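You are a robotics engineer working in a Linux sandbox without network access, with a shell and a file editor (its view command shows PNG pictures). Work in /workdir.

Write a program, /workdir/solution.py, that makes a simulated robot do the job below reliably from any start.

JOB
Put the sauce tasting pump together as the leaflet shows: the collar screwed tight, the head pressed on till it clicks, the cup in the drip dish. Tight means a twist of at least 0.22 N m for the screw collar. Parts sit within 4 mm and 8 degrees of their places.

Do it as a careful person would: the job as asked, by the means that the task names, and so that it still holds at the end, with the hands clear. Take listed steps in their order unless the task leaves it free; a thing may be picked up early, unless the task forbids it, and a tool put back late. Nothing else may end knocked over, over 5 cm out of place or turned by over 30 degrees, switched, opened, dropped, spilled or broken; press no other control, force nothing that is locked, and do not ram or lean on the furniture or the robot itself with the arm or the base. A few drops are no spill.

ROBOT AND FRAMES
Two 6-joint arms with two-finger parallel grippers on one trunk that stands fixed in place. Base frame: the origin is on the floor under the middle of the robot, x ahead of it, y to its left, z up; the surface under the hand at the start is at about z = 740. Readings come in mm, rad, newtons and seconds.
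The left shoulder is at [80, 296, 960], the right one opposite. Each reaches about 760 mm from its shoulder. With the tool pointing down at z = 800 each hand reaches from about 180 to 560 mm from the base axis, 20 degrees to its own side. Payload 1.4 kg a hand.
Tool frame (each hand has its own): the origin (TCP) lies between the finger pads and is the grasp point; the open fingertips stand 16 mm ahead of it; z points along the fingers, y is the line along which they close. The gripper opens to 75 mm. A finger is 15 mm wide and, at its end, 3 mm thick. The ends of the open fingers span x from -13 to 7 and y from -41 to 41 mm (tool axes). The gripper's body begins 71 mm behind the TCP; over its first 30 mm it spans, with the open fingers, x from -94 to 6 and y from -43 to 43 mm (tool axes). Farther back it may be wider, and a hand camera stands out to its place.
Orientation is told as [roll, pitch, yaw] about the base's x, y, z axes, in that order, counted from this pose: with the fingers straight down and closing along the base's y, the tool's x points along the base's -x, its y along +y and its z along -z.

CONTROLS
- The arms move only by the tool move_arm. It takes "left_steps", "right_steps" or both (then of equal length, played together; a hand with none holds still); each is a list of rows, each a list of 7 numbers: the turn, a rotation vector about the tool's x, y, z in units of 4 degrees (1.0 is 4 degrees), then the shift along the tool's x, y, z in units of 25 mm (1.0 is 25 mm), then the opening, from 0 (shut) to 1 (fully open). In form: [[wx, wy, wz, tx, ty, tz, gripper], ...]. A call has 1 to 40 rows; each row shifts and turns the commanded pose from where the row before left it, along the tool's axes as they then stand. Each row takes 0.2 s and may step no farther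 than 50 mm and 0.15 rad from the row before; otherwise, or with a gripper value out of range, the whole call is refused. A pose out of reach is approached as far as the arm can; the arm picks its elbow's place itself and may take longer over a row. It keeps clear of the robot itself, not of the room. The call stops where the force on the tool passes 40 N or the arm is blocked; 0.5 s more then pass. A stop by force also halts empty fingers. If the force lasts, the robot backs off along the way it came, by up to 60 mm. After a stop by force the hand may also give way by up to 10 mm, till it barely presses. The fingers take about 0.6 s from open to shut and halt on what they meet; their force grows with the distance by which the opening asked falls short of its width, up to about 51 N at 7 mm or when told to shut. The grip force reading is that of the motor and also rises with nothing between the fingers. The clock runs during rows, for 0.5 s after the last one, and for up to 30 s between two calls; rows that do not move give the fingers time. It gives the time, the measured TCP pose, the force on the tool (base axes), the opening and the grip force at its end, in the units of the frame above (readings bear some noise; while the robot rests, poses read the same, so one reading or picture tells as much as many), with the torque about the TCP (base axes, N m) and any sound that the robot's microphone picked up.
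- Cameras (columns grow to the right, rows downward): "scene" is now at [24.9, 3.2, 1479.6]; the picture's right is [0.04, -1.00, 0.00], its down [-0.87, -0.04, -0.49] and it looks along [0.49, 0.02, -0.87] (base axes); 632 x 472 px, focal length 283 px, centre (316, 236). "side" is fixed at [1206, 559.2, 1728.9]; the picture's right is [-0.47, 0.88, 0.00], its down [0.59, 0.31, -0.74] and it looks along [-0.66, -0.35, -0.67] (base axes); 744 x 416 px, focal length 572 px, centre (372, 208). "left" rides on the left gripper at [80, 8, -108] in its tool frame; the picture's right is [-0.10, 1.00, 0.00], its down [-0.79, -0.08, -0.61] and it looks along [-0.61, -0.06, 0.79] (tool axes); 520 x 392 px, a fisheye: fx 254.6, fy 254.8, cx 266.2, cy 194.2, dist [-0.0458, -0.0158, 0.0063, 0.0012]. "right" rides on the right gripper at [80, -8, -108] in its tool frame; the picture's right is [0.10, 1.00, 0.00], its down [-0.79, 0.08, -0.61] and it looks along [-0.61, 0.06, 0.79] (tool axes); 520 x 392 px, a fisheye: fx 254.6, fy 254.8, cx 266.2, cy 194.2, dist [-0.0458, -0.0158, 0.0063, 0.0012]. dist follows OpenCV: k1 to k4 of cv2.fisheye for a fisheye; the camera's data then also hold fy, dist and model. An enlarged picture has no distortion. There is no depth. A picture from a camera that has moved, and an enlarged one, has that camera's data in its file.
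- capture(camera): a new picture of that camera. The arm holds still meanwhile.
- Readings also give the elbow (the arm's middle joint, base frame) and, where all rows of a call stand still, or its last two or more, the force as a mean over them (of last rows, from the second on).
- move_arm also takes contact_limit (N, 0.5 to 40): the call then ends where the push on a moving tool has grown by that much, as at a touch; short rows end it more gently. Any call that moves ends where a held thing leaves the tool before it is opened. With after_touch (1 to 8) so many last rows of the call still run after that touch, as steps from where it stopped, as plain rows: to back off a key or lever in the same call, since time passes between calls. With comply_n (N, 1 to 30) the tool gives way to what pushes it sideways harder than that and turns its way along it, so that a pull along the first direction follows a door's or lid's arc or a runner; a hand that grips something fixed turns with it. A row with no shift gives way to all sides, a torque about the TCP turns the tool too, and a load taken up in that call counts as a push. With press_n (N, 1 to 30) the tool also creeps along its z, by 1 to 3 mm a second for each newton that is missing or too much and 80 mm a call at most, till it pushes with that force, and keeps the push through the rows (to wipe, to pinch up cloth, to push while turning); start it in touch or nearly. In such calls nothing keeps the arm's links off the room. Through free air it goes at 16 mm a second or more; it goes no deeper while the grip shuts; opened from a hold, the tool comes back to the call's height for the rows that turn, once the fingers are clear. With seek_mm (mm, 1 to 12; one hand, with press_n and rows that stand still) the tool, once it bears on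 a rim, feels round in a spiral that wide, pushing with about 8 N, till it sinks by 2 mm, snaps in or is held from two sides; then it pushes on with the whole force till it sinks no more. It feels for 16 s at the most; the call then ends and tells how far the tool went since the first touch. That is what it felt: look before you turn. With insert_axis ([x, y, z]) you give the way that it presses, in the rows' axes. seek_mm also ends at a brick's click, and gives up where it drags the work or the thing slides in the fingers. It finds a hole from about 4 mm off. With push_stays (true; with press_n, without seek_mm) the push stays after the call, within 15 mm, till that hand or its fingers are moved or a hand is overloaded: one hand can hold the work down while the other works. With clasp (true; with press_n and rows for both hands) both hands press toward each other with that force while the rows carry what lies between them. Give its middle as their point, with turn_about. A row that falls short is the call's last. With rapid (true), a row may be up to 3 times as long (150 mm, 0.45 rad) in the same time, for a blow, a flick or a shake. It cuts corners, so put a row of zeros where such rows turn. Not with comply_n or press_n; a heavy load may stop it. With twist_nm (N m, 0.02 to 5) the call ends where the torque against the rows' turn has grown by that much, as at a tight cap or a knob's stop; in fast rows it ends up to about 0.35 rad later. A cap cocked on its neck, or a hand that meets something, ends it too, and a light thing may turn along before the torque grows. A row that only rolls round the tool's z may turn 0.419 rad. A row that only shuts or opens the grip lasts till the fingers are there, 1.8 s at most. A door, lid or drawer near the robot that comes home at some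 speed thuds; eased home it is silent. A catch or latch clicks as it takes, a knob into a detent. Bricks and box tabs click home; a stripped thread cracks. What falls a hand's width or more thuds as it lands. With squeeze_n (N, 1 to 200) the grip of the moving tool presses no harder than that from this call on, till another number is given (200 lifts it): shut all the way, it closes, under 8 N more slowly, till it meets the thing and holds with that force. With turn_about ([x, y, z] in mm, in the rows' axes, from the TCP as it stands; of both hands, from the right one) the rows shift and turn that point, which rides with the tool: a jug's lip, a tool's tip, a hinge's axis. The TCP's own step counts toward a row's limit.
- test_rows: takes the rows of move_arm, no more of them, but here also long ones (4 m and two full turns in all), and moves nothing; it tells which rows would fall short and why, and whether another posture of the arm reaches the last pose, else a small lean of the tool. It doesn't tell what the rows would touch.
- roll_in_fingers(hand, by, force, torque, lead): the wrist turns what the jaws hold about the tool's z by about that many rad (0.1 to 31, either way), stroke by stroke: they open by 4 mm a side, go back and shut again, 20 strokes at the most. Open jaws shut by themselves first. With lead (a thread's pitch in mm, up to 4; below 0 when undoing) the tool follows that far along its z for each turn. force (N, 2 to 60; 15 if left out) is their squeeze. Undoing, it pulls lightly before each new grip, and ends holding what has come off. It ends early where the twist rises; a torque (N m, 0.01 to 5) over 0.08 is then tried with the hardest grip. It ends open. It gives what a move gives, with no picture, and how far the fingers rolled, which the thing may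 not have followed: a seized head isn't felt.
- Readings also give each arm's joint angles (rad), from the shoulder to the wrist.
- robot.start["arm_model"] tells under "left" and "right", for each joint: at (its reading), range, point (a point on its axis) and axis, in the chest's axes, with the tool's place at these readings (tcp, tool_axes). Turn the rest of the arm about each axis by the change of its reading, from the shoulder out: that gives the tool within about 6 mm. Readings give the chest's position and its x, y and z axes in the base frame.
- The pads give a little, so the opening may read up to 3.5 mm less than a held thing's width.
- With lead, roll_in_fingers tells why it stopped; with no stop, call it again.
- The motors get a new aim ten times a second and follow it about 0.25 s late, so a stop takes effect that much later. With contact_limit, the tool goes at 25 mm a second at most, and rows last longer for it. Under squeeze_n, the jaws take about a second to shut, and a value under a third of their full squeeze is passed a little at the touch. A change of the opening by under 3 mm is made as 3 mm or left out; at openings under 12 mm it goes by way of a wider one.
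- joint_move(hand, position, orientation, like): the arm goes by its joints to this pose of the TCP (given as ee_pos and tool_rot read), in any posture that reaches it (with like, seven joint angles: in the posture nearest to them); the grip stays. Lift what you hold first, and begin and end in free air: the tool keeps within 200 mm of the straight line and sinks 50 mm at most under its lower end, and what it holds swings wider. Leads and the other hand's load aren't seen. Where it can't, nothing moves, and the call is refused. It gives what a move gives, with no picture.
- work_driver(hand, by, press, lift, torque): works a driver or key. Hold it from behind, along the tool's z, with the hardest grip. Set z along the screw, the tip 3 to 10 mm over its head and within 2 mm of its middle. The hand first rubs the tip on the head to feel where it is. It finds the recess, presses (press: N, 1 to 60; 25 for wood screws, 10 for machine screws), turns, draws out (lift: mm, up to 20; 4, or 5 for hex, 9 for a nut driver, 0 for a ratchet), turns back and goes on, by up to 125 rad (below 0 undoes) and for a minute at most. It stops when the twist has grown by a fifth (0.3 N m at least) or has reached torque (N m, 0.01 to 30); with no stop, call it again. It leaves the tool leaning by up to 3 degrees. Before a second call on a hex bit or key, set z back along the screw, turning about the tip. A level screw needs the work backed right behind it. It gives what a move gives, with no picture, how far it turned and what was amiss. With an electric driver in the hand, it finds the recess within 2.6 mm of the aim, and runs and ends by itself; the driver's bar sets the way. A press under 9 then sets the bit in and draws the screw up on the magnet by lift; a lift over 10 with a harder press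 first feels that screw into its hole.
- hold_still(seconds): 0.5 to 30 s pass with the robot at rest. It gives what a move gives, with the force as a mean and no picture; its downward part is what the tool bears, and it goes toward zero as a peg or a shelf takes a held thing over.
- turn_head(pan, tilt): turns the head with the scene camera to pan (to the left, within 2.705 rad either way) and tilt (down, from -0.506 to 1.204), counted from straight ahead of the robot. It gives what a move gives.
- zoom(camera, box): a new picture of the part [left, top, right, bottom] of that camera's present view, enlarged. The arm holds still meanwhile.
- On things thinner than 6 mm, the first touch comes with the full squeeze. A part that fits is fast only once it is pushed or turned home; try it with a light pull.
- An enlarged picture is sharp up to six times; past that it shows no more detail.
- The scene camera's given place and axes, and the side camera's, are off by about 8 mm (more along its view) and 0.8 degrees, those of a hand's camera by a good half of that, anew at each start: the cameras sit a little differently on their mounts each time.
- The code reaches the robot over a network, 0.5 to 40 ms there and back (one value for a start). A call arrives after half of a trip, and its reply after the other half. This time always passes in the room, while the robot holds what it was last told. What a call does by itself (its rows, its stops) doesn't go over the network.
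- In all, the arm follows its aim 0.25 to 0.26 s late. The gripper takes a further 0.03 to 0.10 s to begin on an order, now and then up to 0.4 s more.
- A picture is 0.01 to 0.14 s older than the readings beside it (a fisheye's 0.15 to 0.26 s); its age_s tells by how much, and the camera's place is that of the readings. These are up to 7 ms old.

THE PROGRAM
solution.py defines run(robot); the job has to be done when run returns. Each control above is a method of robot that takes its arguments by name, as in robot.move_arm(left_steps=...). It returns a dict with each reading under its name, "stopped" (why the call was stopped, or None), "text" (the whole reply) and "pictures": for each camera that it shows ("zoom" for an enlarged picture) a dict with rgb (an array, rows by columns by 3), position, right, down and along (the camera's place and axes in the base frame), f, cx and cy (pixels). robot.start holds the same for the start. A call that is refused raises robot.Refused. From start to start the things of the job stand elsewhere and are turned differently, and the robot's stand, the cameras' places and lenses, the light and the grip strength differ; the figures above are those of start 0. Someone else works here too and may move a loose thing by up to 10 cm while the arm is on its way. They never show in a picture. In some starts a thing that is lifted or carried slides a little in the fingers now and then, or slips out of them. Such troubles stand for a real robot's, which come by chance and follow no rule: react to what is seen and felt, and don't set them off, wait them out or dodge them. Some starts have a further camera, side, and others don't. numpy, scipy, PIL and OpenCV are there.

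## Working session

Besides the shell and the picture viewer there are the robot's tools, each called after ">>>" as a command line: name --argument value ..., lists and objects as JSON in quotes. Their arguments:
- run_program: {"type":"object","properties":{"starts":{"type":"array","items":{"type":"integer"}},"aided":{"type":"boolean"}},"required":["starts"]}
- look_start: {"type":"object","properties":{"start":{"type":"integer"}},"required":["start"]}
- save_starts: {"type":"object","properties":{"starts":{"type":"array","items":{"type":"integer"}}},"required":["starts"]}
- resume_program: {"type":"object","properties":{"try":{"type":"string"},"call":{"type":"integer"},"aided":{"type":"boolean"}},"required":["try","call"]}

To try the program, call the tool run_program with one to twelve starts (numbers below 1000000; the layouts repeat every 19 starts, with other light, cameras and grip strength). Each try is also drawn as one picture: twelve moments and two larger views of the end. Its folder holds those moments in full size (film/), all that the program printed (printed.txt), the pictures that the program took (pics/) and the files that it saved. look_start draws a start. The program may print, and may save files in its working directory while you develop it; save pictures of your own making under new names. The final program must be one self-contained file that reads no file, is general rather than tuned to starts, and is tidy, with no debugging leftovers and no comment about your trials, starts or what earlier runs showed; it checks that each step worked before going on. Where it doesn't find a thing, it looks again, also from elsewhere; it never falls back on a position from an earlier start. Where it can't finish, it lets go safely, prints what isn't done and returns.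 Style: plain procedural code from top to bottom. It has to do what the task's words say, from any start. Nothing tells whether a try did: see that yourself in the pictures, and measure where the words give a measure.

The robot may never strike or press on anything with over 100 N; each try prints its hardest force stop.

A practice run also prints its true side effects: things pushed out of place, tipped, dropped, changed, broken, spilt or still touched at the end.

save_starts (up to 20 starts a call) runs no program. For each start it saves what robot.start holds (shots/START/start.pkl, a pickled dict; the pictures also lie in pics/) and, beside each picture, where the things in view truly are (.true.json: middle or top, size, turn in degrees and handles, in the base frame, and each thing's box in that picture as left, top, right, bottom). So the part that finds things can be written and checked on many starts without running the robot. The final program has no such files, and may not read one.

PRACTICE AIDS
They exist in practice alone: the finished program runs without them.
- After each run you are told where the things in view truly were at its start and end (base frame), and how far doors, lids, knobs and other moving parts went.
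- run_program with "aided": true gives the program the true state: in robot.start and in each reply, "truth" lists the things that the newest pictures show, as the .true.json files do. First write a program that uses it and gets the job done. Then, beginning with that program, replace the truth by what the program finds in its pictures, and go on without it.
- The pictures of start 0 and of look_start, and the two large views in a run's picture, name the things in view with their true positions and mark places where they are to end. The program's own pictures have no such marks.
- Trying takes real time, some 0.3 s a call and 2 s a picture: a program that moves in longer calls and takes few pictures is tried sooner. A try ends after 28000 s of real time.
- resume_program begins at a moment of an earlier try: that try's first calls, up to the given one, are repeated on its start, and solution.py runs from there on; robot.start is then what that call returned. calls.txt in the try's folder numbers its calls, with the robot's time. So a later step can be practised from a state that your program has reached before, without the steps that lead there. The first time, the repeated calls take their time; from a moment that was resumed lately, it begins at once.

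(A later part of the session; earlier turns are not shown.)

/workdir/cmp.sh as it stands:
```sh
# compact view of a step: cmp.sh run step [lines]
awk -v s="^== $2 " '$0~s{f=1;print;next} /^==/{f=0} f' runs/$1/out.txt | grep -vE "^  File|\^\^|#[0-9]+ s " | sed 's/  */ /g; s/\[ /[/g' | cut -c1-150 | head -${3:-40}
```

>>> run_program --starts '[178,179,180,181,182,183,184,185,186,187]'

```text
start 178: the program ran to its end; ended at 1716 s after 1675 calls; force stops 0; side effects: none; picture: runs/050_start178/film.png
truly, at the start (base frame, mm): square pump jar middle [295.0, -86.0, 792.0], turned 113.0 degrees; pump barrel middle [432.0, 223.0, 761.0], turned 104.0 degrees; valve ball middle [240.0, 76.0, 746.0], turned -46.0 degrees; pump spring middle [258.0, 134.0, 758.0], turned -17.0 degrees; pump piston middle [404.0, 317.0, 781.0], turned -92.0 degrees; drip dish middle [387.0, -211.0, 748.0], turned 68.0 degrees; tasting cup middle [554.0, -213.0, 758.0], turned 137.0 degrees; screw collar middle [560.0, -62.0, 754.0], turned 166.0 degrees; pump head middle [318.0, 493.0, 756.0], turned -143.0 degrees; drying board middle [389.0, 269.0, 767.0], turned -82.0 degrees; pump stand middle [408.0, 50.0, 760.0], turned -90.0 degrees; pump leaflet middle [614.0, 290.0, 873.0], turned -90.0 degrees
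truly, at the end (base frame, mm): square pump jar middle [441.0, 50.0, 802.0], turned 90.0 degrees; pump barrel middle [440.0, 50.0, 813.0], turned 81.0 degrees; valve ball middle [440.0, 50.0, 815.0], turned 25.0 degrees; pump spring middle [440.0, 50.0, 832.0], turned 80.0 degrees; pump piston middle [441.0, 50.0, 883.0], turned -121.0 degrees; drip dish middle [369.0, 50.0, 758.0], turned 90.0 degrees; tasting cup middle [369.0, 51.0, 772.0], turned -132.0 degrees; screw collar middle [441.0, 50.0, 858.0], turned 143.0 degrees; pump head middle [412.0, 50.0, 920.0], turned -91.0 degrees; drying board middle [389.0, 269.0, 767.0], turned -82.0 degrees; pump leaflet middle [614.0, 290.0, 873.0], turned -90.0 degrees
    1346 TROUBLE the dish is stuck short of its seat
calls 1675 pics 279 real 1383 cpu 189

start 179: the program ran to its end; ended at 1620 s after 1581 calls; force stops 0; side effects: none; picture: runs/050_start179/film.png
truly, at the start (base frame, mm): square pump jar middle [520.0, -301.0, 792.0], turned -129.0 degrees; pump barrel middle [296.0, 14.0, 758.0], turned -85.0 degrees; valve ball middle [229.0, 246.0, 746.0], turned 129.0 degrees; pump spring middle [260.0, -89.0, 758.0], turned 133.0 degrees; pump piston middle [427.0, 73.0, 773.0], turned -165.0 degrees; drip dish middle [310.0, -412.0, 748.0], turned 26.0 degrees; tasting cup middle [366.0, -209.0, 758.0], turned -90.0 degrees; screw collar middle [567.0, -185.0, 754.0], turned 118.0 degrees; pump head middle [416.0, 169.0, 764.0], turned -119.0 degrees; drying board middle [384.0, 243.0, 767.0], turned -104.0 degrees; pump stand middle [408.0, -50.0, 760.0], turned -90.0 degrees; pump leaflet middle [609.0, 180.0, 873.0], turned -91.0 degrees
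truly, at the end (base frame, mm): square pump jar middle [441.0, -51.0, 802.0], turned -90.0 degrees; pump barrel middle [441.0, -51.0, 813.0], turned 71.0 degrees; valve ball middle [441.0, -51.0, 815.0], turned 10.0 degrees; pump spring middle [441.0, -52.0, 832.0], turned 42.0 degrees; pump piston middle [441.0, -51.0, 883.0], turned 179.0 degrees; drip dish middle [369.0, -49.0, 758.0], turned 90.0 degrees; tasting cup middle [370.0, -48.0, 772.0], turned 125.0 degrees; screw collar middle [441.0, -51.0, 858.0], turned 153.0 degrees; pump head middle [412.0, -51.0, 920.0], turned -91.0 degrees; drying board middle [384.0, 243.0, 767.0], turned -104.0 degrees
calls 1581 pics 260 real 1239 cpu 170

start 180: the program ran to its end; ended at 1911 s after 1844 calls; force stops 0; side effects: none; picture: runs/050_start180/film.png
truly, at the start (base frame, mm): square pump jar middle [577.0, -102.0, 792.0], turned 33.0 degrees; pump barrel middle [507.0, 315.0, 756.0], turned -29.0 degrees; valve ball middle [349.0, 190.0, 746.0], turned -65.0 degrees; pump spring middle [379.0, 315.0, 766.0], turned 107.0 degrees; pump piston middle [434.0, 499.0, 773.0], turned 74.0 degrees; drip dish middle [376.0, -71.0, 748.0], turned -110.0 degrees; tasting cup middle [466.0, -104.0, 758.0], turned 2.0 degrees; screw collar middle [301.0, 106.0, 754.0], turned -106.0 degrees; pump head middle [473.0, 228.0, 762.0], turned 96.0 degrees; drying board middle [407.0, 325.0, 767.0], turned -81.0 degrees; pump stand middle [458.0, 100.0, 760.0], turned -90.0 degrees; pump leaflet middle [660.0, 367.0, 873.0], turned -90.0 degrees
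truly, at the end (base frame, mm): square pump jar middle [491.0, 101.0, 802.0], turned 0.0 degrees; pump barrel middle [490.0, 101.0, 813.0], turned 84.0 degrees; valve ball middle [490.0, 101.0, 815.0], turned 36.0 degrees; pump spring middle [491.0, 100.0, 832.0], turned 148.0 degrees; pump piston middle [491.0, 101.0, 883.0], turned -23.0 degrees; drip dish middle [419.0, 100.0, 758.0], turned -90.0 degrees; tasting cup middle [420.0, 100.0, 772.0], turned 9.0 degrees; screw collar middle [491.0, 101.0, 858.0], turned -42.0 degrees; pump head middle [462.0, 100.0, 920.0], turned -90.0 degrees; drying board middle [406.0, 324.0, 767.0], turned -81.0 degrees; pump leaflet middle [660.0, 367.0, 873.0], turned -90.0 degrees
    1360 TROUBLE the dish is stuck short of its seat
    1414 TROUBLE the dish is stuck short of its seat
    1577 TROUBLE the dish is stuck short of its seat
calls 1844 pics 296 real 1498 cpu 220

start 181: the program ran to its end; ended at 1851 s after 1763 calls; force stops 0; side effects: none; picture: runs/050_start181/film.png
truly, at the start (base frame, mm): square pump jar middle [385.0, -275.0, 792.0], turned 171.0 degrees; pump barrel middle [426.0, 308.0, 753.0], turned -123.0 degrees; valve ball middle [354.0, 329.0, 746.0], turned -30.0 degrees; pump spring middle [370.0, 51.0, 758.0], turned -119.0 degrees; pump piston middle [292.0, 100.0, 781.0], turned -78.0 degrees; drip dish middle [369.0, -409.0, 748.0], turned -36.0 degrees; tasting cup middle [505.0, -211.0, 758.0], turned 39.0 degrees; screw collar middle [605.0, -195.0, 754.0], turned 134.0 degrees; pump head middle [242.0, 188.0, 756.0], turned 122.0 degrees; drying board middle [320.0, 195.0, 767.0], turned -90.0 degrees; pump leaflet middle [558.0, 163.0, 873.0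], turned -89.0 degrees; pump stand middle [358.0, -50.0, 760.0], turned -90.0 degrees
truly, at the end (base frame, mm): square pump jar middle [390.0, -50.0, 802.0], turned 179.0 degrees; pump barrel middle [391.0, -50.0, 813.0], turned -22.0 degrees; valve ball middle [391.0, -50.0, 815.0], turned -167.0 degrees; pump spring middle [392.0, -50.0, 832.0], turned -139.0 degrees; pump piston middle [390.0, -50.0, 883.0], turned -157.0 degrees; drip dish middle [318.0, -50.0, 758.0], turned 90.0 degrees; tasting cup middle [317.0, -49.0, 772.0], turned 22.0 degrees; screw collar middle [390.0, -50.0, 858.0], turned 122.0 degrees; pump head middle [361.0, -50.0, 920.0], turned -90.0 degrees; drying board middle [321.0, 195.0, 767.0], turned -90.0 degrees; pump leaflet middle [558.0, 163.0, 873.0], turned -90.0 degrees
    1306 TROUBLE the head is not where it was
calls 1763 pics 301 real 1424 cpu 191

start 182: the program ran to its end; ended at 1941 s after 1906 calls; force stops 0; side effects: none; picture: runs/050_start182/film.png
truly, at the start (base frame, mm): square pump jar middle [579.0, -314.0, 792.0], turned 1.0 degrees; pump barrel middle [398.0, 317.0, 761.0], turned 52.0 degrees; valve ball middle [574.0, -24.0, 746.0], turned -3.0 degrees; pump spring middle [285.0, 79.0, 758.0], turned -24.0 degrees; pump piston middle [441.0, 171.0, 781.0], turned 131.0 degrees; drip dish middle [339.0, -183.0, 748.0], turned -151.0 degrees; tasting cup middle [336.0, -89.0, 758.0], turned -100.0 degrees; screw collar middle [597.0, -147.0, 754.0], turned -13.0 degrees; pump head middle [380.0, 456.0, 756.0], turned 106.0 degrees; pump stand middle [458.0, 0.0, 760.0], turned -90.0 degrees; drying board middle [415.0, 224.0, 767.0], turned -91.0 degrees; pump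 leaflet middle [664.0, 240.0, 873.0], turned -90.0 degrees
truly, at the end (base frame, mm): square pump jar middle [490.0, -1.0, 802.0], turned 0.0 degrees; pump barrel middle [490.0, -1.0, 813.0], turned 135.0 degrees; valve ball middle [490.0, -1.0, 815.0], turned -75.0 degrees; pump spring middle [490.0, -1.0, 832.0], turned 11.0 degrees; pump piston middle [490.0, -1.0, 883.0], turned 175.0 degrees; drip dish middle [419.0, 0.0, 758.0], turned -90.0 degrees; tasting cup middle [417.0, -1.0, 772.0], turned -75.0 degrees; screw collar middle [490.0, -1.0, 858.0], turned 22.0 degrees; pump head middle [461.0, -1.0, 920.0], turned -90.0 degrees; drying board middle [415.0, 224.0, 767.0], turned -91.0 degrees
calls 1906 pics 302 real 1474 cpu 177

start 183: the program ran to its end; ended at 1782 s after 1551 calls; force stops 0; side effects: none; picture: runs/050_start183/film.png
truly, at the start (base frame, mm): square pump jar middle [402.0, -422.0, 792.0], turned 1.0 degrees; pump barrel middle [428.0, 273.0, 757.0], turned -56.0 degrees; pump spring middle [315.0, 33.0, 766.0], turned 20.0 degrees; pump piston middle [468.0, 319.0, 773.0], turned 58.0 degrees; drip dish middle [398.0, -305.0, 748.0], turned -18.0 degrees; tasting cup middle [612.0, -270.0, 758.0], turned -81.0 degrees; screw collar middle [252.0, -104.0, 754.0], turned -66.0 degrees; pump head middle [290.0, 326.0, 756.0], turned -36.0 degrees; drying board middle [370.0, 145.0, 767.0], turned -90.0 degrees; pump stand middle [408.0, -100.0, 760.0], turned -90.0 degrees; pump leaflet middle [609.0, 111.0, 873.0], turned -88.0 degrees
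truly, at the end (base frame, mm): square pump jar middle [441.0, -99.0, 802.0], turned 0.0 degrees; pump barrel middle [441.0, -99.0, 813.0], turned 179.0 degrees; pump spring middle [442.0, -99.0, 832.0], turned 18.0 degrees; pump piston middle [440.0, -99.0, 884.0], turned -46.0 degrees; drip dish middle [369.0, -99.0, 758.0], turned -90.0 degrees; tasting cup middle [612.0, -270.0, 758.0], turned -81.0 degrees; screw collar middle [441.0, -99.0, 858.0], turned -122.0 degrees; pump head middle [410.0, -98.0, 919.0], turned -91.0 degrees; pump stand middle [408.0, -100.0, 760.0], turned -90.0 degrees; drying board middle [370.0, 145.0, 767.0], turned -90.0 degrees; pump leaflet middle [609.0, 111.0, 873.0], turned -88.0 degrees
    984 TROUBLE the right hand met something
    1218 TROUBLE the dish is not where it was
    1224 TROUBLE no hand can get at the dish
    1236 TROUBLE the robot refused a call: row 1 steps farther than a row can; nothing moved
    1416 TROUBLE the right arm was stopped: it cannot get there
    1425 TROUBLE the right arm was stopped: it cannot get there
    1433 TROUBLE the right arm was stopped: it cannot get there
    1441 TROUBLE the right arm was stopped: it cannot get there
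    1449 TROUBLE the right arm was stopped: it cannot get there
    1457 TROUBLE the right arm was stopped: it cannot get there
    1465 TROUBLE the right arm was stopped: it cannot get there
    1473 TROUBLE the right arm was stopped: it cannot get there
    1481 TROUBLE the right arm was stopped: it cannot get there
    1489 TROUBLE the right arm was stopped: it cannot get there
    1497 TROUBLE the right arm was stopped: it cannot get there
    1505 TROUBLE the right arm was stopped: it cannot get there
    1513 TROUBLE the right arm was stopped: it cannot get there
    1521 TROUBLE the right arm was stopped: it cannot get there
    1529 TROUBLE the right arm was stopped: it cannot get there
    1537 TROUBLE the right arm was stopped: it cannot get there
    1545 TROUBLE the right arm was stopped: it cannot get there
Not done: the dish in its frame (the right arm was stopped: it cannot get there)
Not begun: the cup in the dish; the spout over the cup; the cup in the middle of the dish
calls 1550 pics 264 real 1446 cpu 293

start 184: the program ran to its end; ended at 1596 s after 1469 calls; force stops 0; side effects: none; picture: runs/050_start184/film.png
truly, at the start (base frame, mm): square pump jar middle [208.0, -260.0, 792.0], turned 27.0 degrees; pump barrel middle [196.0, 245.0, 753.0], turned 27.0 degrees; valve ball middle [199.0, 128.0, 746.0], turned 92.0 degrees; pump spring middle [362.0, 253.0, 766.0], turned -39.0 degrees; pump piston middle [228.0, 45.0, 773.0], turned -118.0 degrees; drip dish middle [270.0, -363.0, 748.0], turned -24.0 degrees; tasting cup middle [372.0, -323.0, 758.0], turned -139.0 degrees; screw collar middle [221.0, -125.0, 754.0], turned -6.0 degrees; pump head middle [337.0, 435.0, 756.0], turned -90.0 degrees;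 pump stand middle [358.0, 0.0, 760.0], turned -90.0 degrees; drying board middle [331.0, 221.0, 767.0], turned -84.0 degrees; pump leaflet middle [566.0, 226.0, 873.0], turned -89.0 degrees
truly, at the end (base frame, mm): square pump jar middle [390.0, 0.0, 802.0], turned 179.0 degrees; pump barrel middle [390.0, 0.0, 813.0], turned -68.0 degrees; valve ball middle [390.0, 0.0, 815.0], turned -83.0 degrees; pump spring middle [391.0, 0.0, 832.0], turned -70.0 degrees; pump piston middle [390.0, -1.0, 883.0], turned 167.0 degrees; drip dish middle [318.0, -1.0, 758.0], turned 90.0 degrees; tasting cup middle [318.0, -1.0, 772.0], turned 89.0 degrees; screw collar middle [390.0, 0.0, 858.0], turned 176.0 degrees; pump head middle [362.0, 0.0, 920.0], turned -90.0 degrees; drying board middle [331.0, 221.0, 767.0], turned -84.0 degrees; pump leaflet middle [566.0, 226.0, 873.0], turned -89.0 degrees
    399 TROUBLE the ball is not where it was
calls 1469 pics 271 real 1250 cpu 172

start 185: the program ran to its end; ended at 1763 s after 1666 calls; force stops 1, the hardest at 40 N; side effects: none; picture: runs/050_start185/film.png
truly, at the start (base frame, mm): square pump jar middle [606.0, -179.0, 792.0], turned 78.0 degrees; pump barrel middle [470.0, 285.0, 761.0], turned -106.0 degrees; valve ball middle [301.0, -103.0, 746.0], turned -23.0 degrees; pump spring middle [319.0, -59.0, 758.0], turned 180.0 degrees; pump piston middle [323.0, 253.0, 773.0], turned 141.0 degrees; drip dish middle [493.0, -233.0, 748.0], turned 15.0 degrees; tasting cup middle [550.0, -329.0, 758.0], turned 124.0 degrees; screw collar middle [321.0, -400.0, 754.0], turned 105.0 degrees; pump head middle [380.0, 207.0, 764.0], turned 156.0 degrees; pump stand middle [458.0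, -50.0, 760.0], turned -90.0 degrees; drying board middle [425.0, 244.0, 767.0], turned -92.0 degrees; pump leaflet middle [654.0, 210.0, 873.0], turned -92.0 degrees
truly, at the end (base frame, mm): square pump jar middle [491.0, -50.0, 802.0], turned 90.0 degrees; pump barrel middle [490.0, -50.0, 813.0], turned 170.0 degrees; valve ball middle [490.0, -50.0, 815.0], turned -50.0 degrees; pump spring middle [489.0, -49.0, 832.0], turned 78.0 degrees; pump piston middle [491.0, -50.0, 883.0], turned 69.0 degrees; drip dish middle [419.0, -50.0, 758.0], turned 90.0 degrees; tasting cup middle [420.0, -49.0, 772.0], turned -144.0 degrees; screw collar middle [491.0, -50.0, 858.0], turned -7.0 degrees; pump head middle [462.0, -49.0, 920.0], turned -90.0 degrees; drying board middle [425.0, 244.0, 767.0], turned -92.0 degrees; pump leaflet middle [654.0, 210.0, 873.0], turned -92.0 degrees
    249 TROUBLE the right arm was stopped: stopped in row 2 (left hand): the force on the tool passed its limit at 40 N (the readings are from after the stop); the commanded pose is now the measured one
    261 TROUBLE the left hand met something
    1525 TROUBLE the cup lies badly in the fingers
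calls 1666 pics 276 real 1357 cpu 179

start 186: the program ran to its end; ended at 1651 s after 1560 calls; force stops 0; side effects: none; picture: runs/050_start186/film.png
truly, at the start (base frame, mm): square pump jar middle [457.0, -152.0, 792.0], turned -81.0 degrees; pump barrel middle [347.0, 357.0, 761.0], turned -37.0 degrees; valve ball middle [272.0, 319.0, 754.0], turned -84.0 degrees; pump spring middle [321.0, 235.0, 766.0], turned 171.0 degrees; pump piston middle [274.0, -101.0, 773.0], turned 161.0 degrees; drip dish middle [335.0, -335.0, 748.0], turned 9.0 degrees; tasting cup middle [303.0, -197.0, 758.0], turned 7.0 degrees; screw collar middle [329.0, -130.0, 754.0], turned -176.0 degrees; pump head middle [350.0, 165.0, 764.0], turned 94.0 degrees; drying board middle [330.0, 259.0, 767.0], turned -88.0 degrees; pump stand middle [408.0, 0.0, 760.0], turned -90.0 degrees; pump leaflet middle [601.0, 277.0, 873.0], turned -89.0 degrees
truly, at the end (base frame, mm): square pump jar middle [441.0, 0.0, 802.0], turned 0.0 degrees; pump barrel middle [440.0, 0.0, 813.0], turned 122.0 degrees; valve ball middle [440.0, 0.0, 815.0], turned -68.0 degrees; pump spring middle [441.0, 0.0, 832.0], turned 130.0 degrees; pump piston middle [441.0, 0.0, 883.0], turned -135.0 degrees; drip dish middle [368.0, -1.0, 758.0], turned 90.0 degrees; tasting cup middle [369.0, -1.0, 772.0], turned 173.0 degrees; screw collar middle [441.0, 0.0, 858.0], turned 100.0 degrees; pump head middle [412.0, 0.0, 920.0], turned -90.0 degrees; drying board middle [330.0, 259.0, 767.0], turned -88.0 degrees; pump leaflet middle [601.0, 277.0, 873.0], turned -89.0 degrees
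    89 TROUBLE the jar is not where it was
calls 1560 pics 258 real 1298 cpu 178

start 187: the program ran to its end; ended at 1670 s after 1664 calls; force stops 0; side effects: none; picture: runs/050_start187/film.png
truly, at the start (base frame, mm): square pump jar middle [341.0, -101.0, 792.0], turned -49.0 degrees; pump barrel middle [366.0, 272.0, 756.0], turned 104.0 degrees; valve ball middle [443.0, 394.0, 754.0], turned 171.0 degrees; pump spring middle [368.0, 368.0, 758.0], turned 99.0 degrees; pump piston middle [365.0, 210.0, 748.0], turned 88.0 degrees; drip dish middle [542.0, -277.0, 748.0], turned -15.0 degrees; tasting cup middle [403.0, -249.0, 758.0], turned 8.0 degrees; screw collar middle [499.0, -183.0, 754.0], turned 22.0 degrees; pump head middle [557.0, 373.0, 764.0], turned 16.0 degrees; drying board middle [496.0, 288.0, 767.0], turned -83.0 degrees; pump stand middle [508.0, 0.0, 760.0], turned -90.0 degrees; pump leaflet middle [720.0, 246.0, 873.0], turned -90.0 degrees
truly, at the end (base frame, mm): square pump jar middle [541.0, -1.0, 802.0], turned 0.0 degrees; pump barrel middle [541.0, -1.0, 813.0], turned 108.0 degrees; valve ball middle [541.0, -1.0, 815.0], turned -108.0 degrees; pump spring middle [541.0, -1.0, 832.0], turned 63.0 degrees; pump piston middle [541.0, -1.0, 883.0], turned -3.0 degrees; drip dish middle [468.0, 1.0, 758.0], turned -90.0 degrees; tasting cup middle [468.0, 1.0, 772.0], turned 26.0 degrees; screw collar middle [541.0, -1.0, 858.0], turned 85.0 degrees; pump head middle [512.0, -1.0, 920.0], turned -90.0 degrees; drying board middle [496.0, 288.0, 767.0], turned -83.0 degrees
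    745 TROUBLE the barrel is not where it was
calls 1664 pics 262 real 1254 cpu 143
```

```bash
cd /workdir; sh cmp.sh 050_start183 12 70; sed -n 1228,1262p runs/050_start183/calls.txt | cut -c1-260
```

```text
== 12 the dish in its frame at call 1197 t 1229
 plan right True 0.79 2 1.79
 #201 r dish q0.69 sh0.99 s1 d[-0.2 0.7 0.1][-0.3 1.3 0.7]
 #202 r dish q0.06 sh0.96 s1 d[-0.1 0.2 0.6][-2.7 -0.3 -0.5]
 located dish 0.91 right [345.6 -272.34 748. ] [0. 0. -1.]
 #204 r dish q0.90 sh1.00 s5 d[0.4 1.4 -7.1][-2.5 0.2 0.7]
 TROUBLE the dish is not where it was
 TROUBLE no hand can get at the dish
 #210 l stand q0.94 sh0.06 s0 d[0. 0. -0.][-0. 0.3 -0.2]
 #211 r stand q0.72 sh0.88 s3 d[-0.2 0.3 -0. ][-1.1 -1.5 -2.9]
 search round dish 1.17 3 [344.04 -275.38 749.99] [-0. -0. 1.]
 #211 l dish q0.77 sh1.00 s0 d[-0.1 -0.2 0. ][-0.4 -0.2 -1.4]
 #211 r dish q0.76 sh1.00 s1 d[0.4 0.4 -0.4][-1. 1. 1.]
 TROUBLE the robot refused a call: row 1 steps farther than a row can; nothing moved
 #215 l stand q0.00 sh0.00 s0 d[0. 0. 0.][0. 0. 0.]
 #216 r stand q0.72 sh0.79 s4 d[-0.4 0.3 -0.2][-0.7 -0.9 -3.1]
 search round dish 1.21 3 [342.41 -273.11 749.25] [0.03 0.02 1. ]
 #216 l dish q0.79 sh1.00 s0 d[0.4 -2.5 0.8][0.9 -1.2 -0.5]
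 #216 r dish q0.78 sh1.00 s1 d[-0.2 0.6 -0.5][0.2 0.7 -1.4]
 plan right False 0.15 60 7.04
 #218 r stand q0.66 sh0.88 s2 d[0.1 0.1 0.3][-1.7 2. 0.8]
 #219 r dish q0.72 sh1.00 s4 d[-1.7 0.7 -0.2][0.2 0.4 0.7]
 #220 r dish q0.67 sh1.00 s1 d[-0.4 0.1 0. ][-0.1 0.7 0.4]
 #221 r dish q0.62 sh1.00 s0 d[-0. -0. 0.1][-0.2 0.4 0.1]
 take: missing -0.82 lag [1.81 -1.2 1.91]
 #222 r dish q0.57 sh1.00 s1 d[0.2 -0.2 -0.2][0.2 -0.5 -0. ]
 width 59.6 force 13.0
 grasp off [0.29 -0.16 0.24 0.69 -0.45 -1.17]
 #223 r dish q0.58 sh0.96 s0 d[0.1 -0. 0.1][-0. -0. 0.]
 goal cost 0.06
 #224 r dish q0.64 sh0.97 s0 d[0.2 -0.1 0.2][-0.2 -0. 0.2]
 goal cost 0.06
 #225 r dish q0.72 sh1.00 s1 d[-0.7 2.1 -0.3][-0.2 -0.7 1.3]
 search round dish 1.12 3 [392.6 -459.41 747.92] [-0.01 -0.02 1. ]
 #230 l dish q0.78 sh1.00 s2 d[-2.6 -0.8 -0.4][2.4 -7.2 4.7]
 #230 r dish q0.78 sh1.00 s4 d[0.7 0.8 -0.1][-4.2 5.4 -2.1]
 plan right True 0.79 60 50.42
 #233 r dish q0.63 sh1.00 s0 d[0.2 -0.2 0.3][-1. 1.2 0.1]
 #234 r dish q0.64 sh1.00 s1 d[0.1 -0.4 -0.1][0. -1. -0.2]
 #235 r dish q0.70 sh1.00 s3 d[0.4 -0.1 -0. ][2.6 0.4 -0.3]
 take: missing -1.34 lag [0.9 0.37 0.36]
 #236 r dish q0.54 sh1.00 s2 d[0.2 0.2 -0.1][0.5 1.6 0.2]
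 width 59.8 force 12.7
 grasp off [-0.27 -0.23 0.02 -1.86 1.51 -1.23]
 #237 r dish q0.77 sh0.96 s0 d[-0.2 1.1 -0.2][-0.5 -0.3 -0. ]
 goal cost 0.89
 #238 r dish q0.51 sh0.97 s0 d[0. -0. -0.2][1.4 -0.2 -0.1]
 goal cost 0.92
 #240 r stand q0.60 sh0.65 s3 d[0.2 -0. -0.4][-0.5 1.4 1.6]
 #240 l stand q0.54 sh0.58 s1 d[-0. 0.3 0.3][-0.6 -0.8 1. ]
 #240 r dish q0.73 sh0.95 s1 d[-0.1 2.6 0.4][0.8 -0.5 -1.2]
 #240 l dish q0.52 sh0.60 s1 d[-0.1 -0.6 0.2][-1.7 -0.1 0.5]
 off [0.27 -2.38 -0.27 1.37 2.56 2.19]
 #242 r stand q0.69 sh0.75 s3 d[0.2 -0.2 0.1][-1.1 1.1 1.2]
 #242 l stand q0.56 sh0.54 s1 d[0.1 -0.3 0.2][0.3 -0.2 0.1]
 #242 r dish q0.67 sh0.99 s0 d[0.1 -1.1 -0. ][1.2 0.1 0.4]
 #242 l dish q0.57 sh0.61 s0 d[0. 0.3 0.2][-0.8 0.1 -0.2]
 off [0.26 0.57 0.05 -0.35 1.38 0.78]
 #244 r stand q0.69 sh0.69 s1 d[0. 0. -0.1][-0.7 -0.8 0.2]
 #244 l stand q0.56 sh0.54 s1 d[-0.1 -0.3 0.2][0.4 0.2 0.2]
 #244 r dish q0.73 sh0.94 s1 d[0. -1. 0.5][1.3 -0. -0.5]
 #244 l dish q0.60 sh0.60 s1 d[-0.2 -0. -0.4][-1.6 -0.1 -0.1]
 off [0. 0.88 -0.06 0.54 -0.24 0.5 ]
 fit: lag [-2.86 -0.99 -7.63]
 #246 r stand q0.66 sh0.63 s1 d[0.1 -0. -0. ][-1. 0.6 -0.1]
 #246 l stand q0.57 sh0.51 s1 d[0.2 -0.1 0.1][0.5 0.3 0. ]
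 #246 r dish q0.85 sh0.82 s1 d[0. 1.2 -0.1][-1.2 0.3 -0.5]
 #246 l dish q0.60 sh0.52 s2 d[-0.2 -0.3 -0.3][0.7 -0.3 0.6]
 fit: off [0.11 0.1 -0.72 1.13 -0.21 1.06]
 #247 l stand q0.65 sh0.60 s1 d[-0.2 -0.1 -0.2][0.9 -1.8 1. ]
1228 1271.8 s zoom
1229 1271.9 s zoom
1230 1286.0 s move_arm
1231 1289.1 s move_arm
1232 1290.1 s hold_still
1233 1290.1 s zoom
1234 1301.2 s move_arm
1235 1302.2 s hold_still
1236 1302.2 s zoom
1237 1315.2 s move_arm
1238 1317.5 s move_arm
1239 1318.2 s move_arm
1240 1320.5 s move_arm
1241 1324.5 s move_arm
1242 1327.2 s move_arm
1243 1330.1 s move_arm
1244 1330.1 s zoom
1245 1330.2 s zoom
1246 1330.3 s zoom
1247 1343.9 s move_arm
1248 1347.4 s move_arm
1249 1348.4 s hold_still
1250 1348.4 s zoom
1251 1360.5 s move_arm
1252 1361.5 s hold_still
1253 1361.5 s zoom
1254 1377.1 s move_arm
1255 1381.8 s move_arm
1256 1385.4 s move_arm
1257 1385.4 s zoom
1258 1416.7 s move_arm
1259 1420.5 s move_arm
1260 1421.5 s hold_still
1261 1421.5 s zoom
1262 1422.3 s move_arm
```

View /workdir/runs/050_start183/film.png

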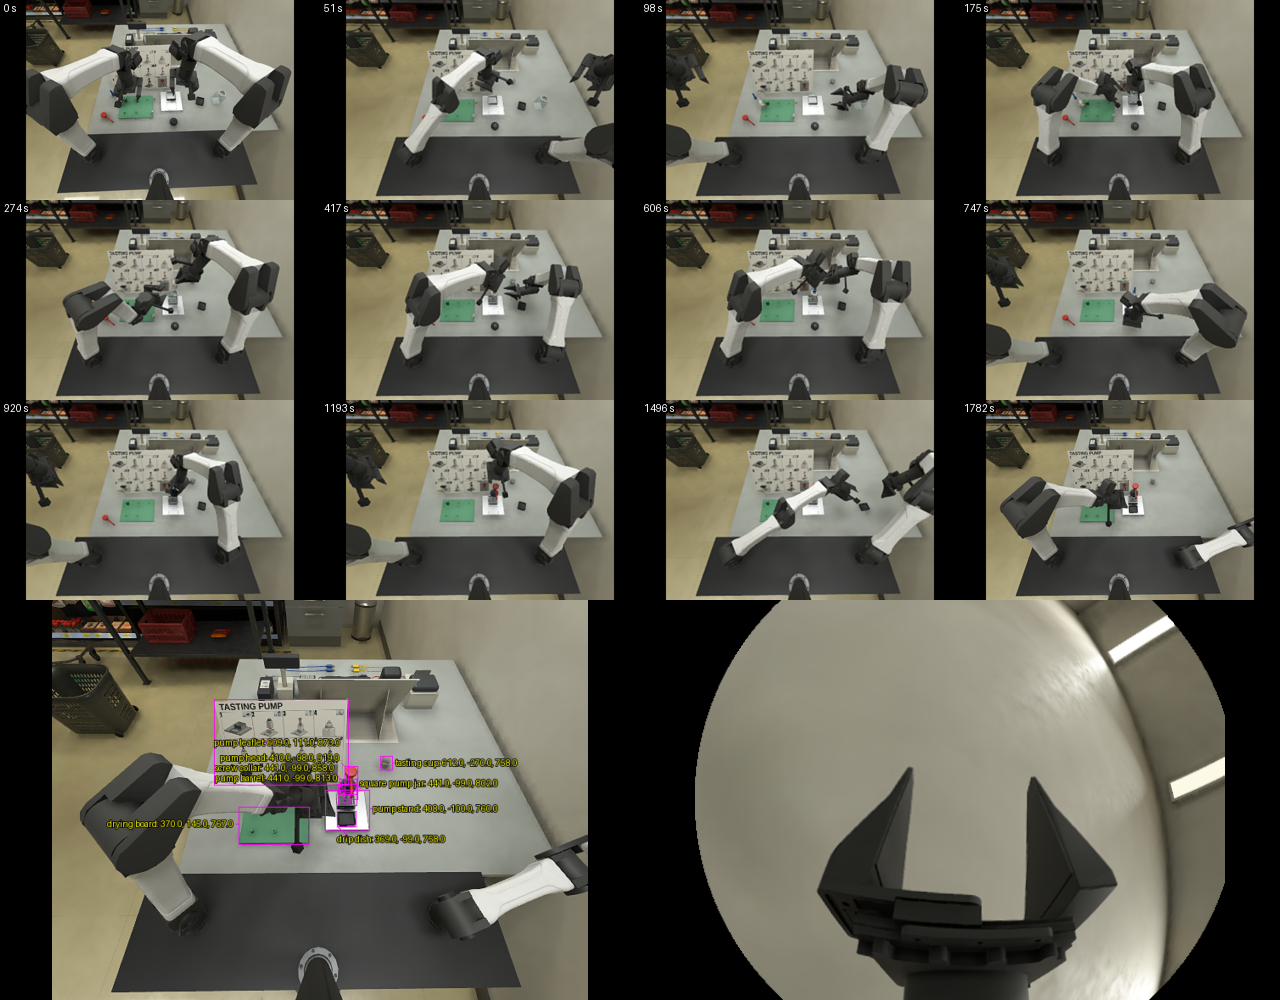

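```bash
cd /workdir; cat src/z_debug.py; ls runs/050_start183 | head -30; awk '/^== 12 /{f=1} f' runs/050_start183/out.txt | sed -n '70,130p' | sed 's/  */ /g' | cut -c1-330
```

```text
import pickle, time, traceback
np.set_printoptions(precision=2, suppress=True, linewidth=170)
LOG = []
NAMES = {"square pump jar": "jar", "pump barrel": "barrel", "valve ball": "ball", "pump spring": "spring", "pump piston": "piston",
         "screw collar": "collar", "pump head": "head", "drip dish": "dish", "tasting cup": "cup", "pump stand": "stand",
         "drying board": "board", "pump leaflet": "leaflet"}
def truth_pose(t):
    n = NAMES[t["name"]]; c = np.array(t["centre"]); yaw = t["yaw"] * DEG; tilt = t["tilt"] * DEG
    if n == "stand": return shift(c[0], c[1], 740) @ spin("z", yaw + 90 * DEG) @ shift(33)
    if n == "board": return shift(c[0], c[1], 740) @ spin("z", yaw + 90 * DEG)
    if n == "leaflet": return shift(c[0], c[1], 740) @ spin("z", yaw + 90 * DEG) @ shift(-92)
    if n == "ball": return shift(*c)
    if n == "head": return shift(*c) @ spin("z", yaw - 90 * DEG) @ shift(-28.3, 0, -16)
    if tilt > 0.8: return shift(*c) @ spin("z", yaw - 90 * DEG) @ spin("y", tilt) @ shift(z=-t["size"][2] / 2)
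    return shift(*c) @ spin("z", yaw) @ shift(z=-t["size"][2] / 2)
def draw(view, items, scale=1, gamma=0.8):
    im = cv2.resize((255 * (view.rgb / 255.) ** gamma).astype(np.uint8), None, fx=scale, fy=scale, interpolation=cv2.INTER_CUBIC)
    for name, T, *col in items:
        for u in project(view, carry(T, visible_edges(view, name, T)[0])):
            cv2.circle(im, tuple(int(round(((a + .5) * scale - .5) * 16)) for a in u), 13, col[0] if col else (255, 0, 255), -1, cv2.LINE_AA, 4)
    return im
import copy
def snapshot():
    d={k:copy.deepcopy(v) for k,v in vars(state).items() if k not in("robot","reply","lenses","hold")}; d["hold"]=Record(**{**vars(getattr(state,"hold",Record())),"grasps":None})
    d["reply"]={a:b for a,b in state.reply.items() if a not in("pictures","truth")}; d["doubt"]=d["doubt"].astype(np.float64)
    return d
def restore(d):
    state.squeezing={h:False for h in SIDE}; state.clicked=False; state.rest={}; state.mistaken=[]; state.last_seen={}; state.fallen=set()
    for k,v in d.items(): setattr(state,k,copy.deepcopy(v))
VERBOSE=True
def report(view,name,T,cov,fit):
    m=motion_between(T,fit.T); m[3:]=spot(fit.T,*MIDDLES.get(name,(0,0,0)))-spot(T,*MIDDLES.get(name,(0,0,0)))
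    if LOG: LOG[-1].setdefault("fits",[]).append((name,T,fit.T,fit.quality))
    if VERBOSE: out(f"      #{len(LOG)-1} {view.camera[0]} {name} q{fit.quality:.2f} sh{fit.share:.2f} s{surprise(T,cov,fit.T):.0f} d{np.round(m[:3]/DEG,1)}{np.round(m[3:],1)}")
class Spy:
    def __init__(self, robot): self.r = robot; self.start = robot.start; self.Refused = robot.Refused; self.calls = 0; self.truth = {NAMES[t['name']]: t for t in robot.start.get('truth', []) if t['name'] in NAMES}
    def __getattr__(self, name):
        def f(**k):
            r = getattr(self.r, name)(**k); self.calls += 1
            for t in r.get("truth", []):
                if t["name"] in NAMES: self.truth[NAMES[t["name"]]] = t
            if name == "zoom":
                p = r["pictures"]["zoom"]
                LOG.append(dict(camera=k["camera"], call=self.calls, pic={a: b for a, b in p.items() if a != "rgb"}, truth=r.get("truth"), state=snapshot()))
            elif r.get("stopped") or "out of reach" in r["text"] or "heard" in r["text"]:
                out("   !!", self.calls, name, r.get("stopped"), [l for l in r["text"].split("\n") if "reach" in l or "heard" in l])
            return r
        return f
MARKS=[]
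OUT=[]
def out(*a): OUT.append(" ".join(map(str,a)))
def note(*a):
    if a[0] in("TROUBLE",): print("   ",state.robot.calls if hasattr(state,"robot") else "",*a)
    out("   ",*[round(float(x),2) if isinstance(x,(float,np.floating)) else x for x in a])
def mark(label):
    MARKS.append(dict(label=label,call=state.robot.calls,t=state.reply["t"],state=snapshot(),lenses={c:{**l,"rgb":np.zeros(l["rgb"].shape[:2]+(0,))} for c,l in state.lenses.items()},truth=dict(state.robot.truth)))
    out(f"== {label} at call {state.robot.calls} t {state.reply['t']:.0f}")
def resume(robot):
    import glob
    for f in sorted(glob.glob("/workdir/runs/*/marks.pkl"))[::-1]:
        for m in pickle.load(open(f,"rb")):
            if abs(m["t"]-robot.start["t"])<1.5 and norm(np.subtract(m["state"]["reply"]["left_ee_pos"],robot.start["left_ee_pos"]))<1.5 and norm(np.subtract(m["state"]["reply"]["right_ee_pos"],robot.start["right_ee_pos"]))<1.5:
                restore(m["state"]); state.robot=robot; state.lenses=m["lenses"]; robot.calls=m["call"]; robot.truth={**m["truth"],**robot.truth}; take_reply(dict(robot.start,stopped=None))
                out("resumed",f,m["label"]); return m["label"]
    raise SystemExit(f"no mark for t={robot.start['t']}")
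def save():
    open("out.txt","w").write("\n".join(OUT)+"\n"); pickle.dump(LOG, open("log.pkl", "wb")); pickle.dump(MARKS, open("marks.pkl", "wb"))
def against_truth():
    out("   off truth:",{n:np.round(middle_of(n)-spot(truth_pose(t),*MIDDLES[n])).tolist() for n,t in state.robot.truth.items() if n in state.known and n!="leaflet"})
def resume_log(robot, run):
    l=[l for l in pickle.load(open(f"/workdir/runs/{run}/log.pkl","rb")) if l["state"]["reply"]["t"]<=robot.start["t"]+.01][-1]
    restore(l["state"]); state.robot=robot; state.lenses=pickle.load(open("/workdir/runs/018_start0/marks.pkl","rb"))[0]["lenses"]; state.aim={}; take_reply(dict(robot.start,stopped=None))
TRACE=[]
calls.txt
film
film.png
log.pkl
marks.pkl
out.txt
pics
printed.txt
solution.py
 #244 r stand q0.69 sh0.69 s1 d[ 0. 0. -0.1][-0.7 -0.8 0.2]
 #244 l stand q0.56 sh0.54 s1 d[-0.1 -0.3 0.2][0.4 0.2 0.2]
 #244 r dish q0.73 sh0.94 s1 d[ 0. -1. 0.5][ 1.3 -0. -0.5]
 #244 l dish q0.60 sh0.60 s1 d[-0.2 -0. -0.4][-1.6 -0.1 -0.1]
 off [ 0. 0.88 -0.06 0.54 -0.24 0.5 ]
 fit: lag [-2.86 -0.99 -7.63]
 #246 r stand q0.66 sh0.63 s1 d[ 0.1 -0. -0. ][-1. 0.6 -0.1]
 #246 l stand q0.57 sh0.51 s1 d[ 0.2 -0.1 0.1][0.5 0.3 0. ]
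 #246 r dish q0.85 sh0.82 s1 d[ 0. 1.2 -0.1][-1.2 0.3 -0.5]
 #246 l dish q0.60 sh0.52 s2 d[-0.2 -0.3 -0.3][ 0.7 -0.3 0.6]
 fit: off [ 0.11 0.1 -0.72 1.13 -0.21 1.06]
 #247 l stand q0.65 sh0.60 s1 d[-0.2 -0.1 -0.2][ 0.9 -1.8 1. ]
 #247 l dish q0.64 sh0.88 s0 d[-0.1 0.1 0.4][-0. 0.4 -0.8]
 !! 1416 move_arm None ['right hand out of reach, approached as far as the arm can: row 25 (row 25: joint 4 at its end (1 is at the shoulder); short by 35.0 mm and 0.07 rad)']
 TROUBLE the right arm was stopped: it cannot get there
 #248 l stand q0.67 sh0.63 s2 d[-0.3 0. -0.1][ 0.8 -1.2 -0.2]
 #248 l dish q0.71 sh0.93 s1 d[-0.2 -0.3 0.2][ 0.8 -0.7 -0.3]
 !! 1425 move_arm None ['right hand out of reach, approached as far as the arm can: row 9 (row 9: joint 2 at its end (1 is at the shoulder); short by 23.0 mm and 0.07 rad)']
 TROUBLE the right arm was stopped: it cannot get there
 #249 l stand q0.66 sh0.64 s1 d[-0.2 0.1 -0. ][ 0.7 -0.8 -0.5]
 #249 l dish q0.71 sh0.93 s1 d[-0.1 -0.3 0.1][ 0.6 -0.6 -0.3]
 !! 1433 move_arm None ['right hand out of reach, approached as far as the arm can: row 2 (row 2: joint 2 at its end (1 is at the shoulder); short by 7.0 mm and 0.017 rad)']
 TROUBLE the right arm was stopped: it cannot get there
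 #250 l stand q0.68 sh0.67 s1 d[-0.2 0. 0. ][ 0.8 -0. -0.6]
 #250 l dish q0.72 sh0.92 s0 d[-0. -0.1 0.1][ 0.4 -0.2 -0.2]
 !! 1441 move_arm None ['right hand out of reach, approached as far as the arm can: row 3 (row 3: joint 2 at its end (1 is at the shoulder); short by 8.0 mm and 0.017 rad)']
 TROUBLE the right arm was stopped: it cannot get there
 #251 l stand q0.65 sh0.63 s1 d[-0.3 0.1 -0.2][ 0.4 -0.7 -0. ]
 #251 l dish q0.71 sh0.94 s0 d[-0. -0. 0.][ 0.2 -0.2 0. ]
 !! 1449 move_arm None ['right hand out of reach, approached as far as the arm can: row 6 (row 6: joint 2 at its end (1 is at the shoulder); short by 28.0 mm and 0.07 rad)']
 TROUBLE the right arm was stopped: it cannot get there
 !! 1453 move_arm None ['right hand out of reach, approached as far as the arm can: row 1 (row 1: joint 2 at its end (1 is at the shoulder); short by 4.0 mm and 0.0 rad)']
 #252 l stand q0.67 sh0.64 s0 d[-0.1 0. 0. ][ 0.4 -0.5 -0.1]
 #252 l dish q0.70 sh0.94 s0 d[-0. -0.1 0. ][ 0.1 -0.2 -0.1]
 !! 1457 move_arm None ['right hand out of reach, approached as far as the arm can: row 1 (row 1: joint 2 at its end (1 is at the shoulder); short by 6.0 mm and 0.017 rad)']
 TROUBLE the right arm was stopped: it cannot get there
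 !! 1461 move_arm None ['right hand out of reach, approached as far as the arm can: row 2 (row 2: joint 2 at its end (1 is at the shoulder); short by 8.0 mm and 0.0 rad)']
 #253 l stand q0.69 sh0.65 s0 d[-0. 0. -0.][ 0.3 -0.1 -0.2]
 #253 l dish q0.70 sh0.95 s0 d[ 0. 0. -0.][-0.1 -0. 0.1]
 !! 1465 move_arm None ['right hand out of reach, approached as far as the arm can: row 2 (row 2: joint 2 at its end (1 is at the shoulder); short by 20.0 mm and 0.035 rad)']
 TROUBLE the right arm was stopped: it cannot get there
 !! 1469 move_arm None ['right hand out of reach, approached as far as the arm can: row 1 (row 1: joint 2 at its end (1 is at the shoulder); short by 4.0 mm and 0.0 rad)']
 #254 l stand q0.68 sh0.66 s0 d[-0.1 0. 0. ][ 0.2 -0.3 0.1]
 #254 l dish q0.72 sh0.96 s0 d[-0.1 -0. 0. ][ 0.2 -0.1 0. ]
 !! 1473 move_arm None ['right hand out of reach, approached as far as the arm can: row 1 (row 1: joint 2 at its end (1 is at the shoulder); short by 6.0 mm and 0.017 rad)']
 TROUBLE the right arm was stopped: it cannot get there
 !! 1477 move_arm None ['right hand out of reach, approached as far as the arm can: row 2 (row 2: joint 2 at its end (1 is at the shoulder); short by 8.0 mm and 0.0 rad)']
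 #255 l stand q0.66 sh0.62 s0 d[-0.2 0.1 -0.1][ 0.4 -0.5 0.3]
 #255 l dish q0.70 sh0.96 s0 d[ 0.1 -0.1 0. ][ 0.3 -0. -0.1]
 !! 1481 move_arm None ['right hand out of reach, approached as far as the arm can: row 2 (row 2: joint 2 at its end (1 is at the shoulder); short by 20.0 mm and 0.035 rad)']
 TROUBLE the right arm was stopped: it cannot get there
 !! 1485 move_arm None ['right hand out of reach, approached as far as the arm can: row 1 (row 1: joint 2 at its end (1 is at the shoulder); short by 4.0 mm and 0.0 rad)']
 #256 l stand q0.68 sh0.63 s0 d[-0.2 -0. 0. ][ 0.5 -0.5 0.1]
 #256 l dish q0.73 sh0.97 s0 d[-0. 0.1 0. ][-0.1 -0.2 0.1]
 !! 1489 move_arm None ['right hand out of reach, approached as far as the arm can: row 2 (row 2: joint 2 at its end (1 is at the shoulder); short by 21.0 mm and 0.035 rad)']
 TROUBLE the right arm was stopped: it cannot get there
 !! 1493 move_arm None ['right hand out of reach, approached as far as the arm can: row 2 (row 2: joint 2 at its end (1 is at the shoulder); short by 8.0 mm and 0.017 rad)']
 #257 l stand q0.71 sh0.65 s0 d[-0.1 0.1 0.1][ 0.3 -0.4 0.2]
 #257 l dish q0.74 sh0.96 s0 d[ 0. -0.1 0.1][ 0.2 -0.1 -0. ]
 !! 1497 move_arm None ['right hand out of reach, approached as far as the arm can: row 2 (row 2: joint 2 at its end (1 is at the shoulder); short by 21.0 mm and 0.035 rad)']
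 TROUBLE the right arm was stopped: it cannot get there
```

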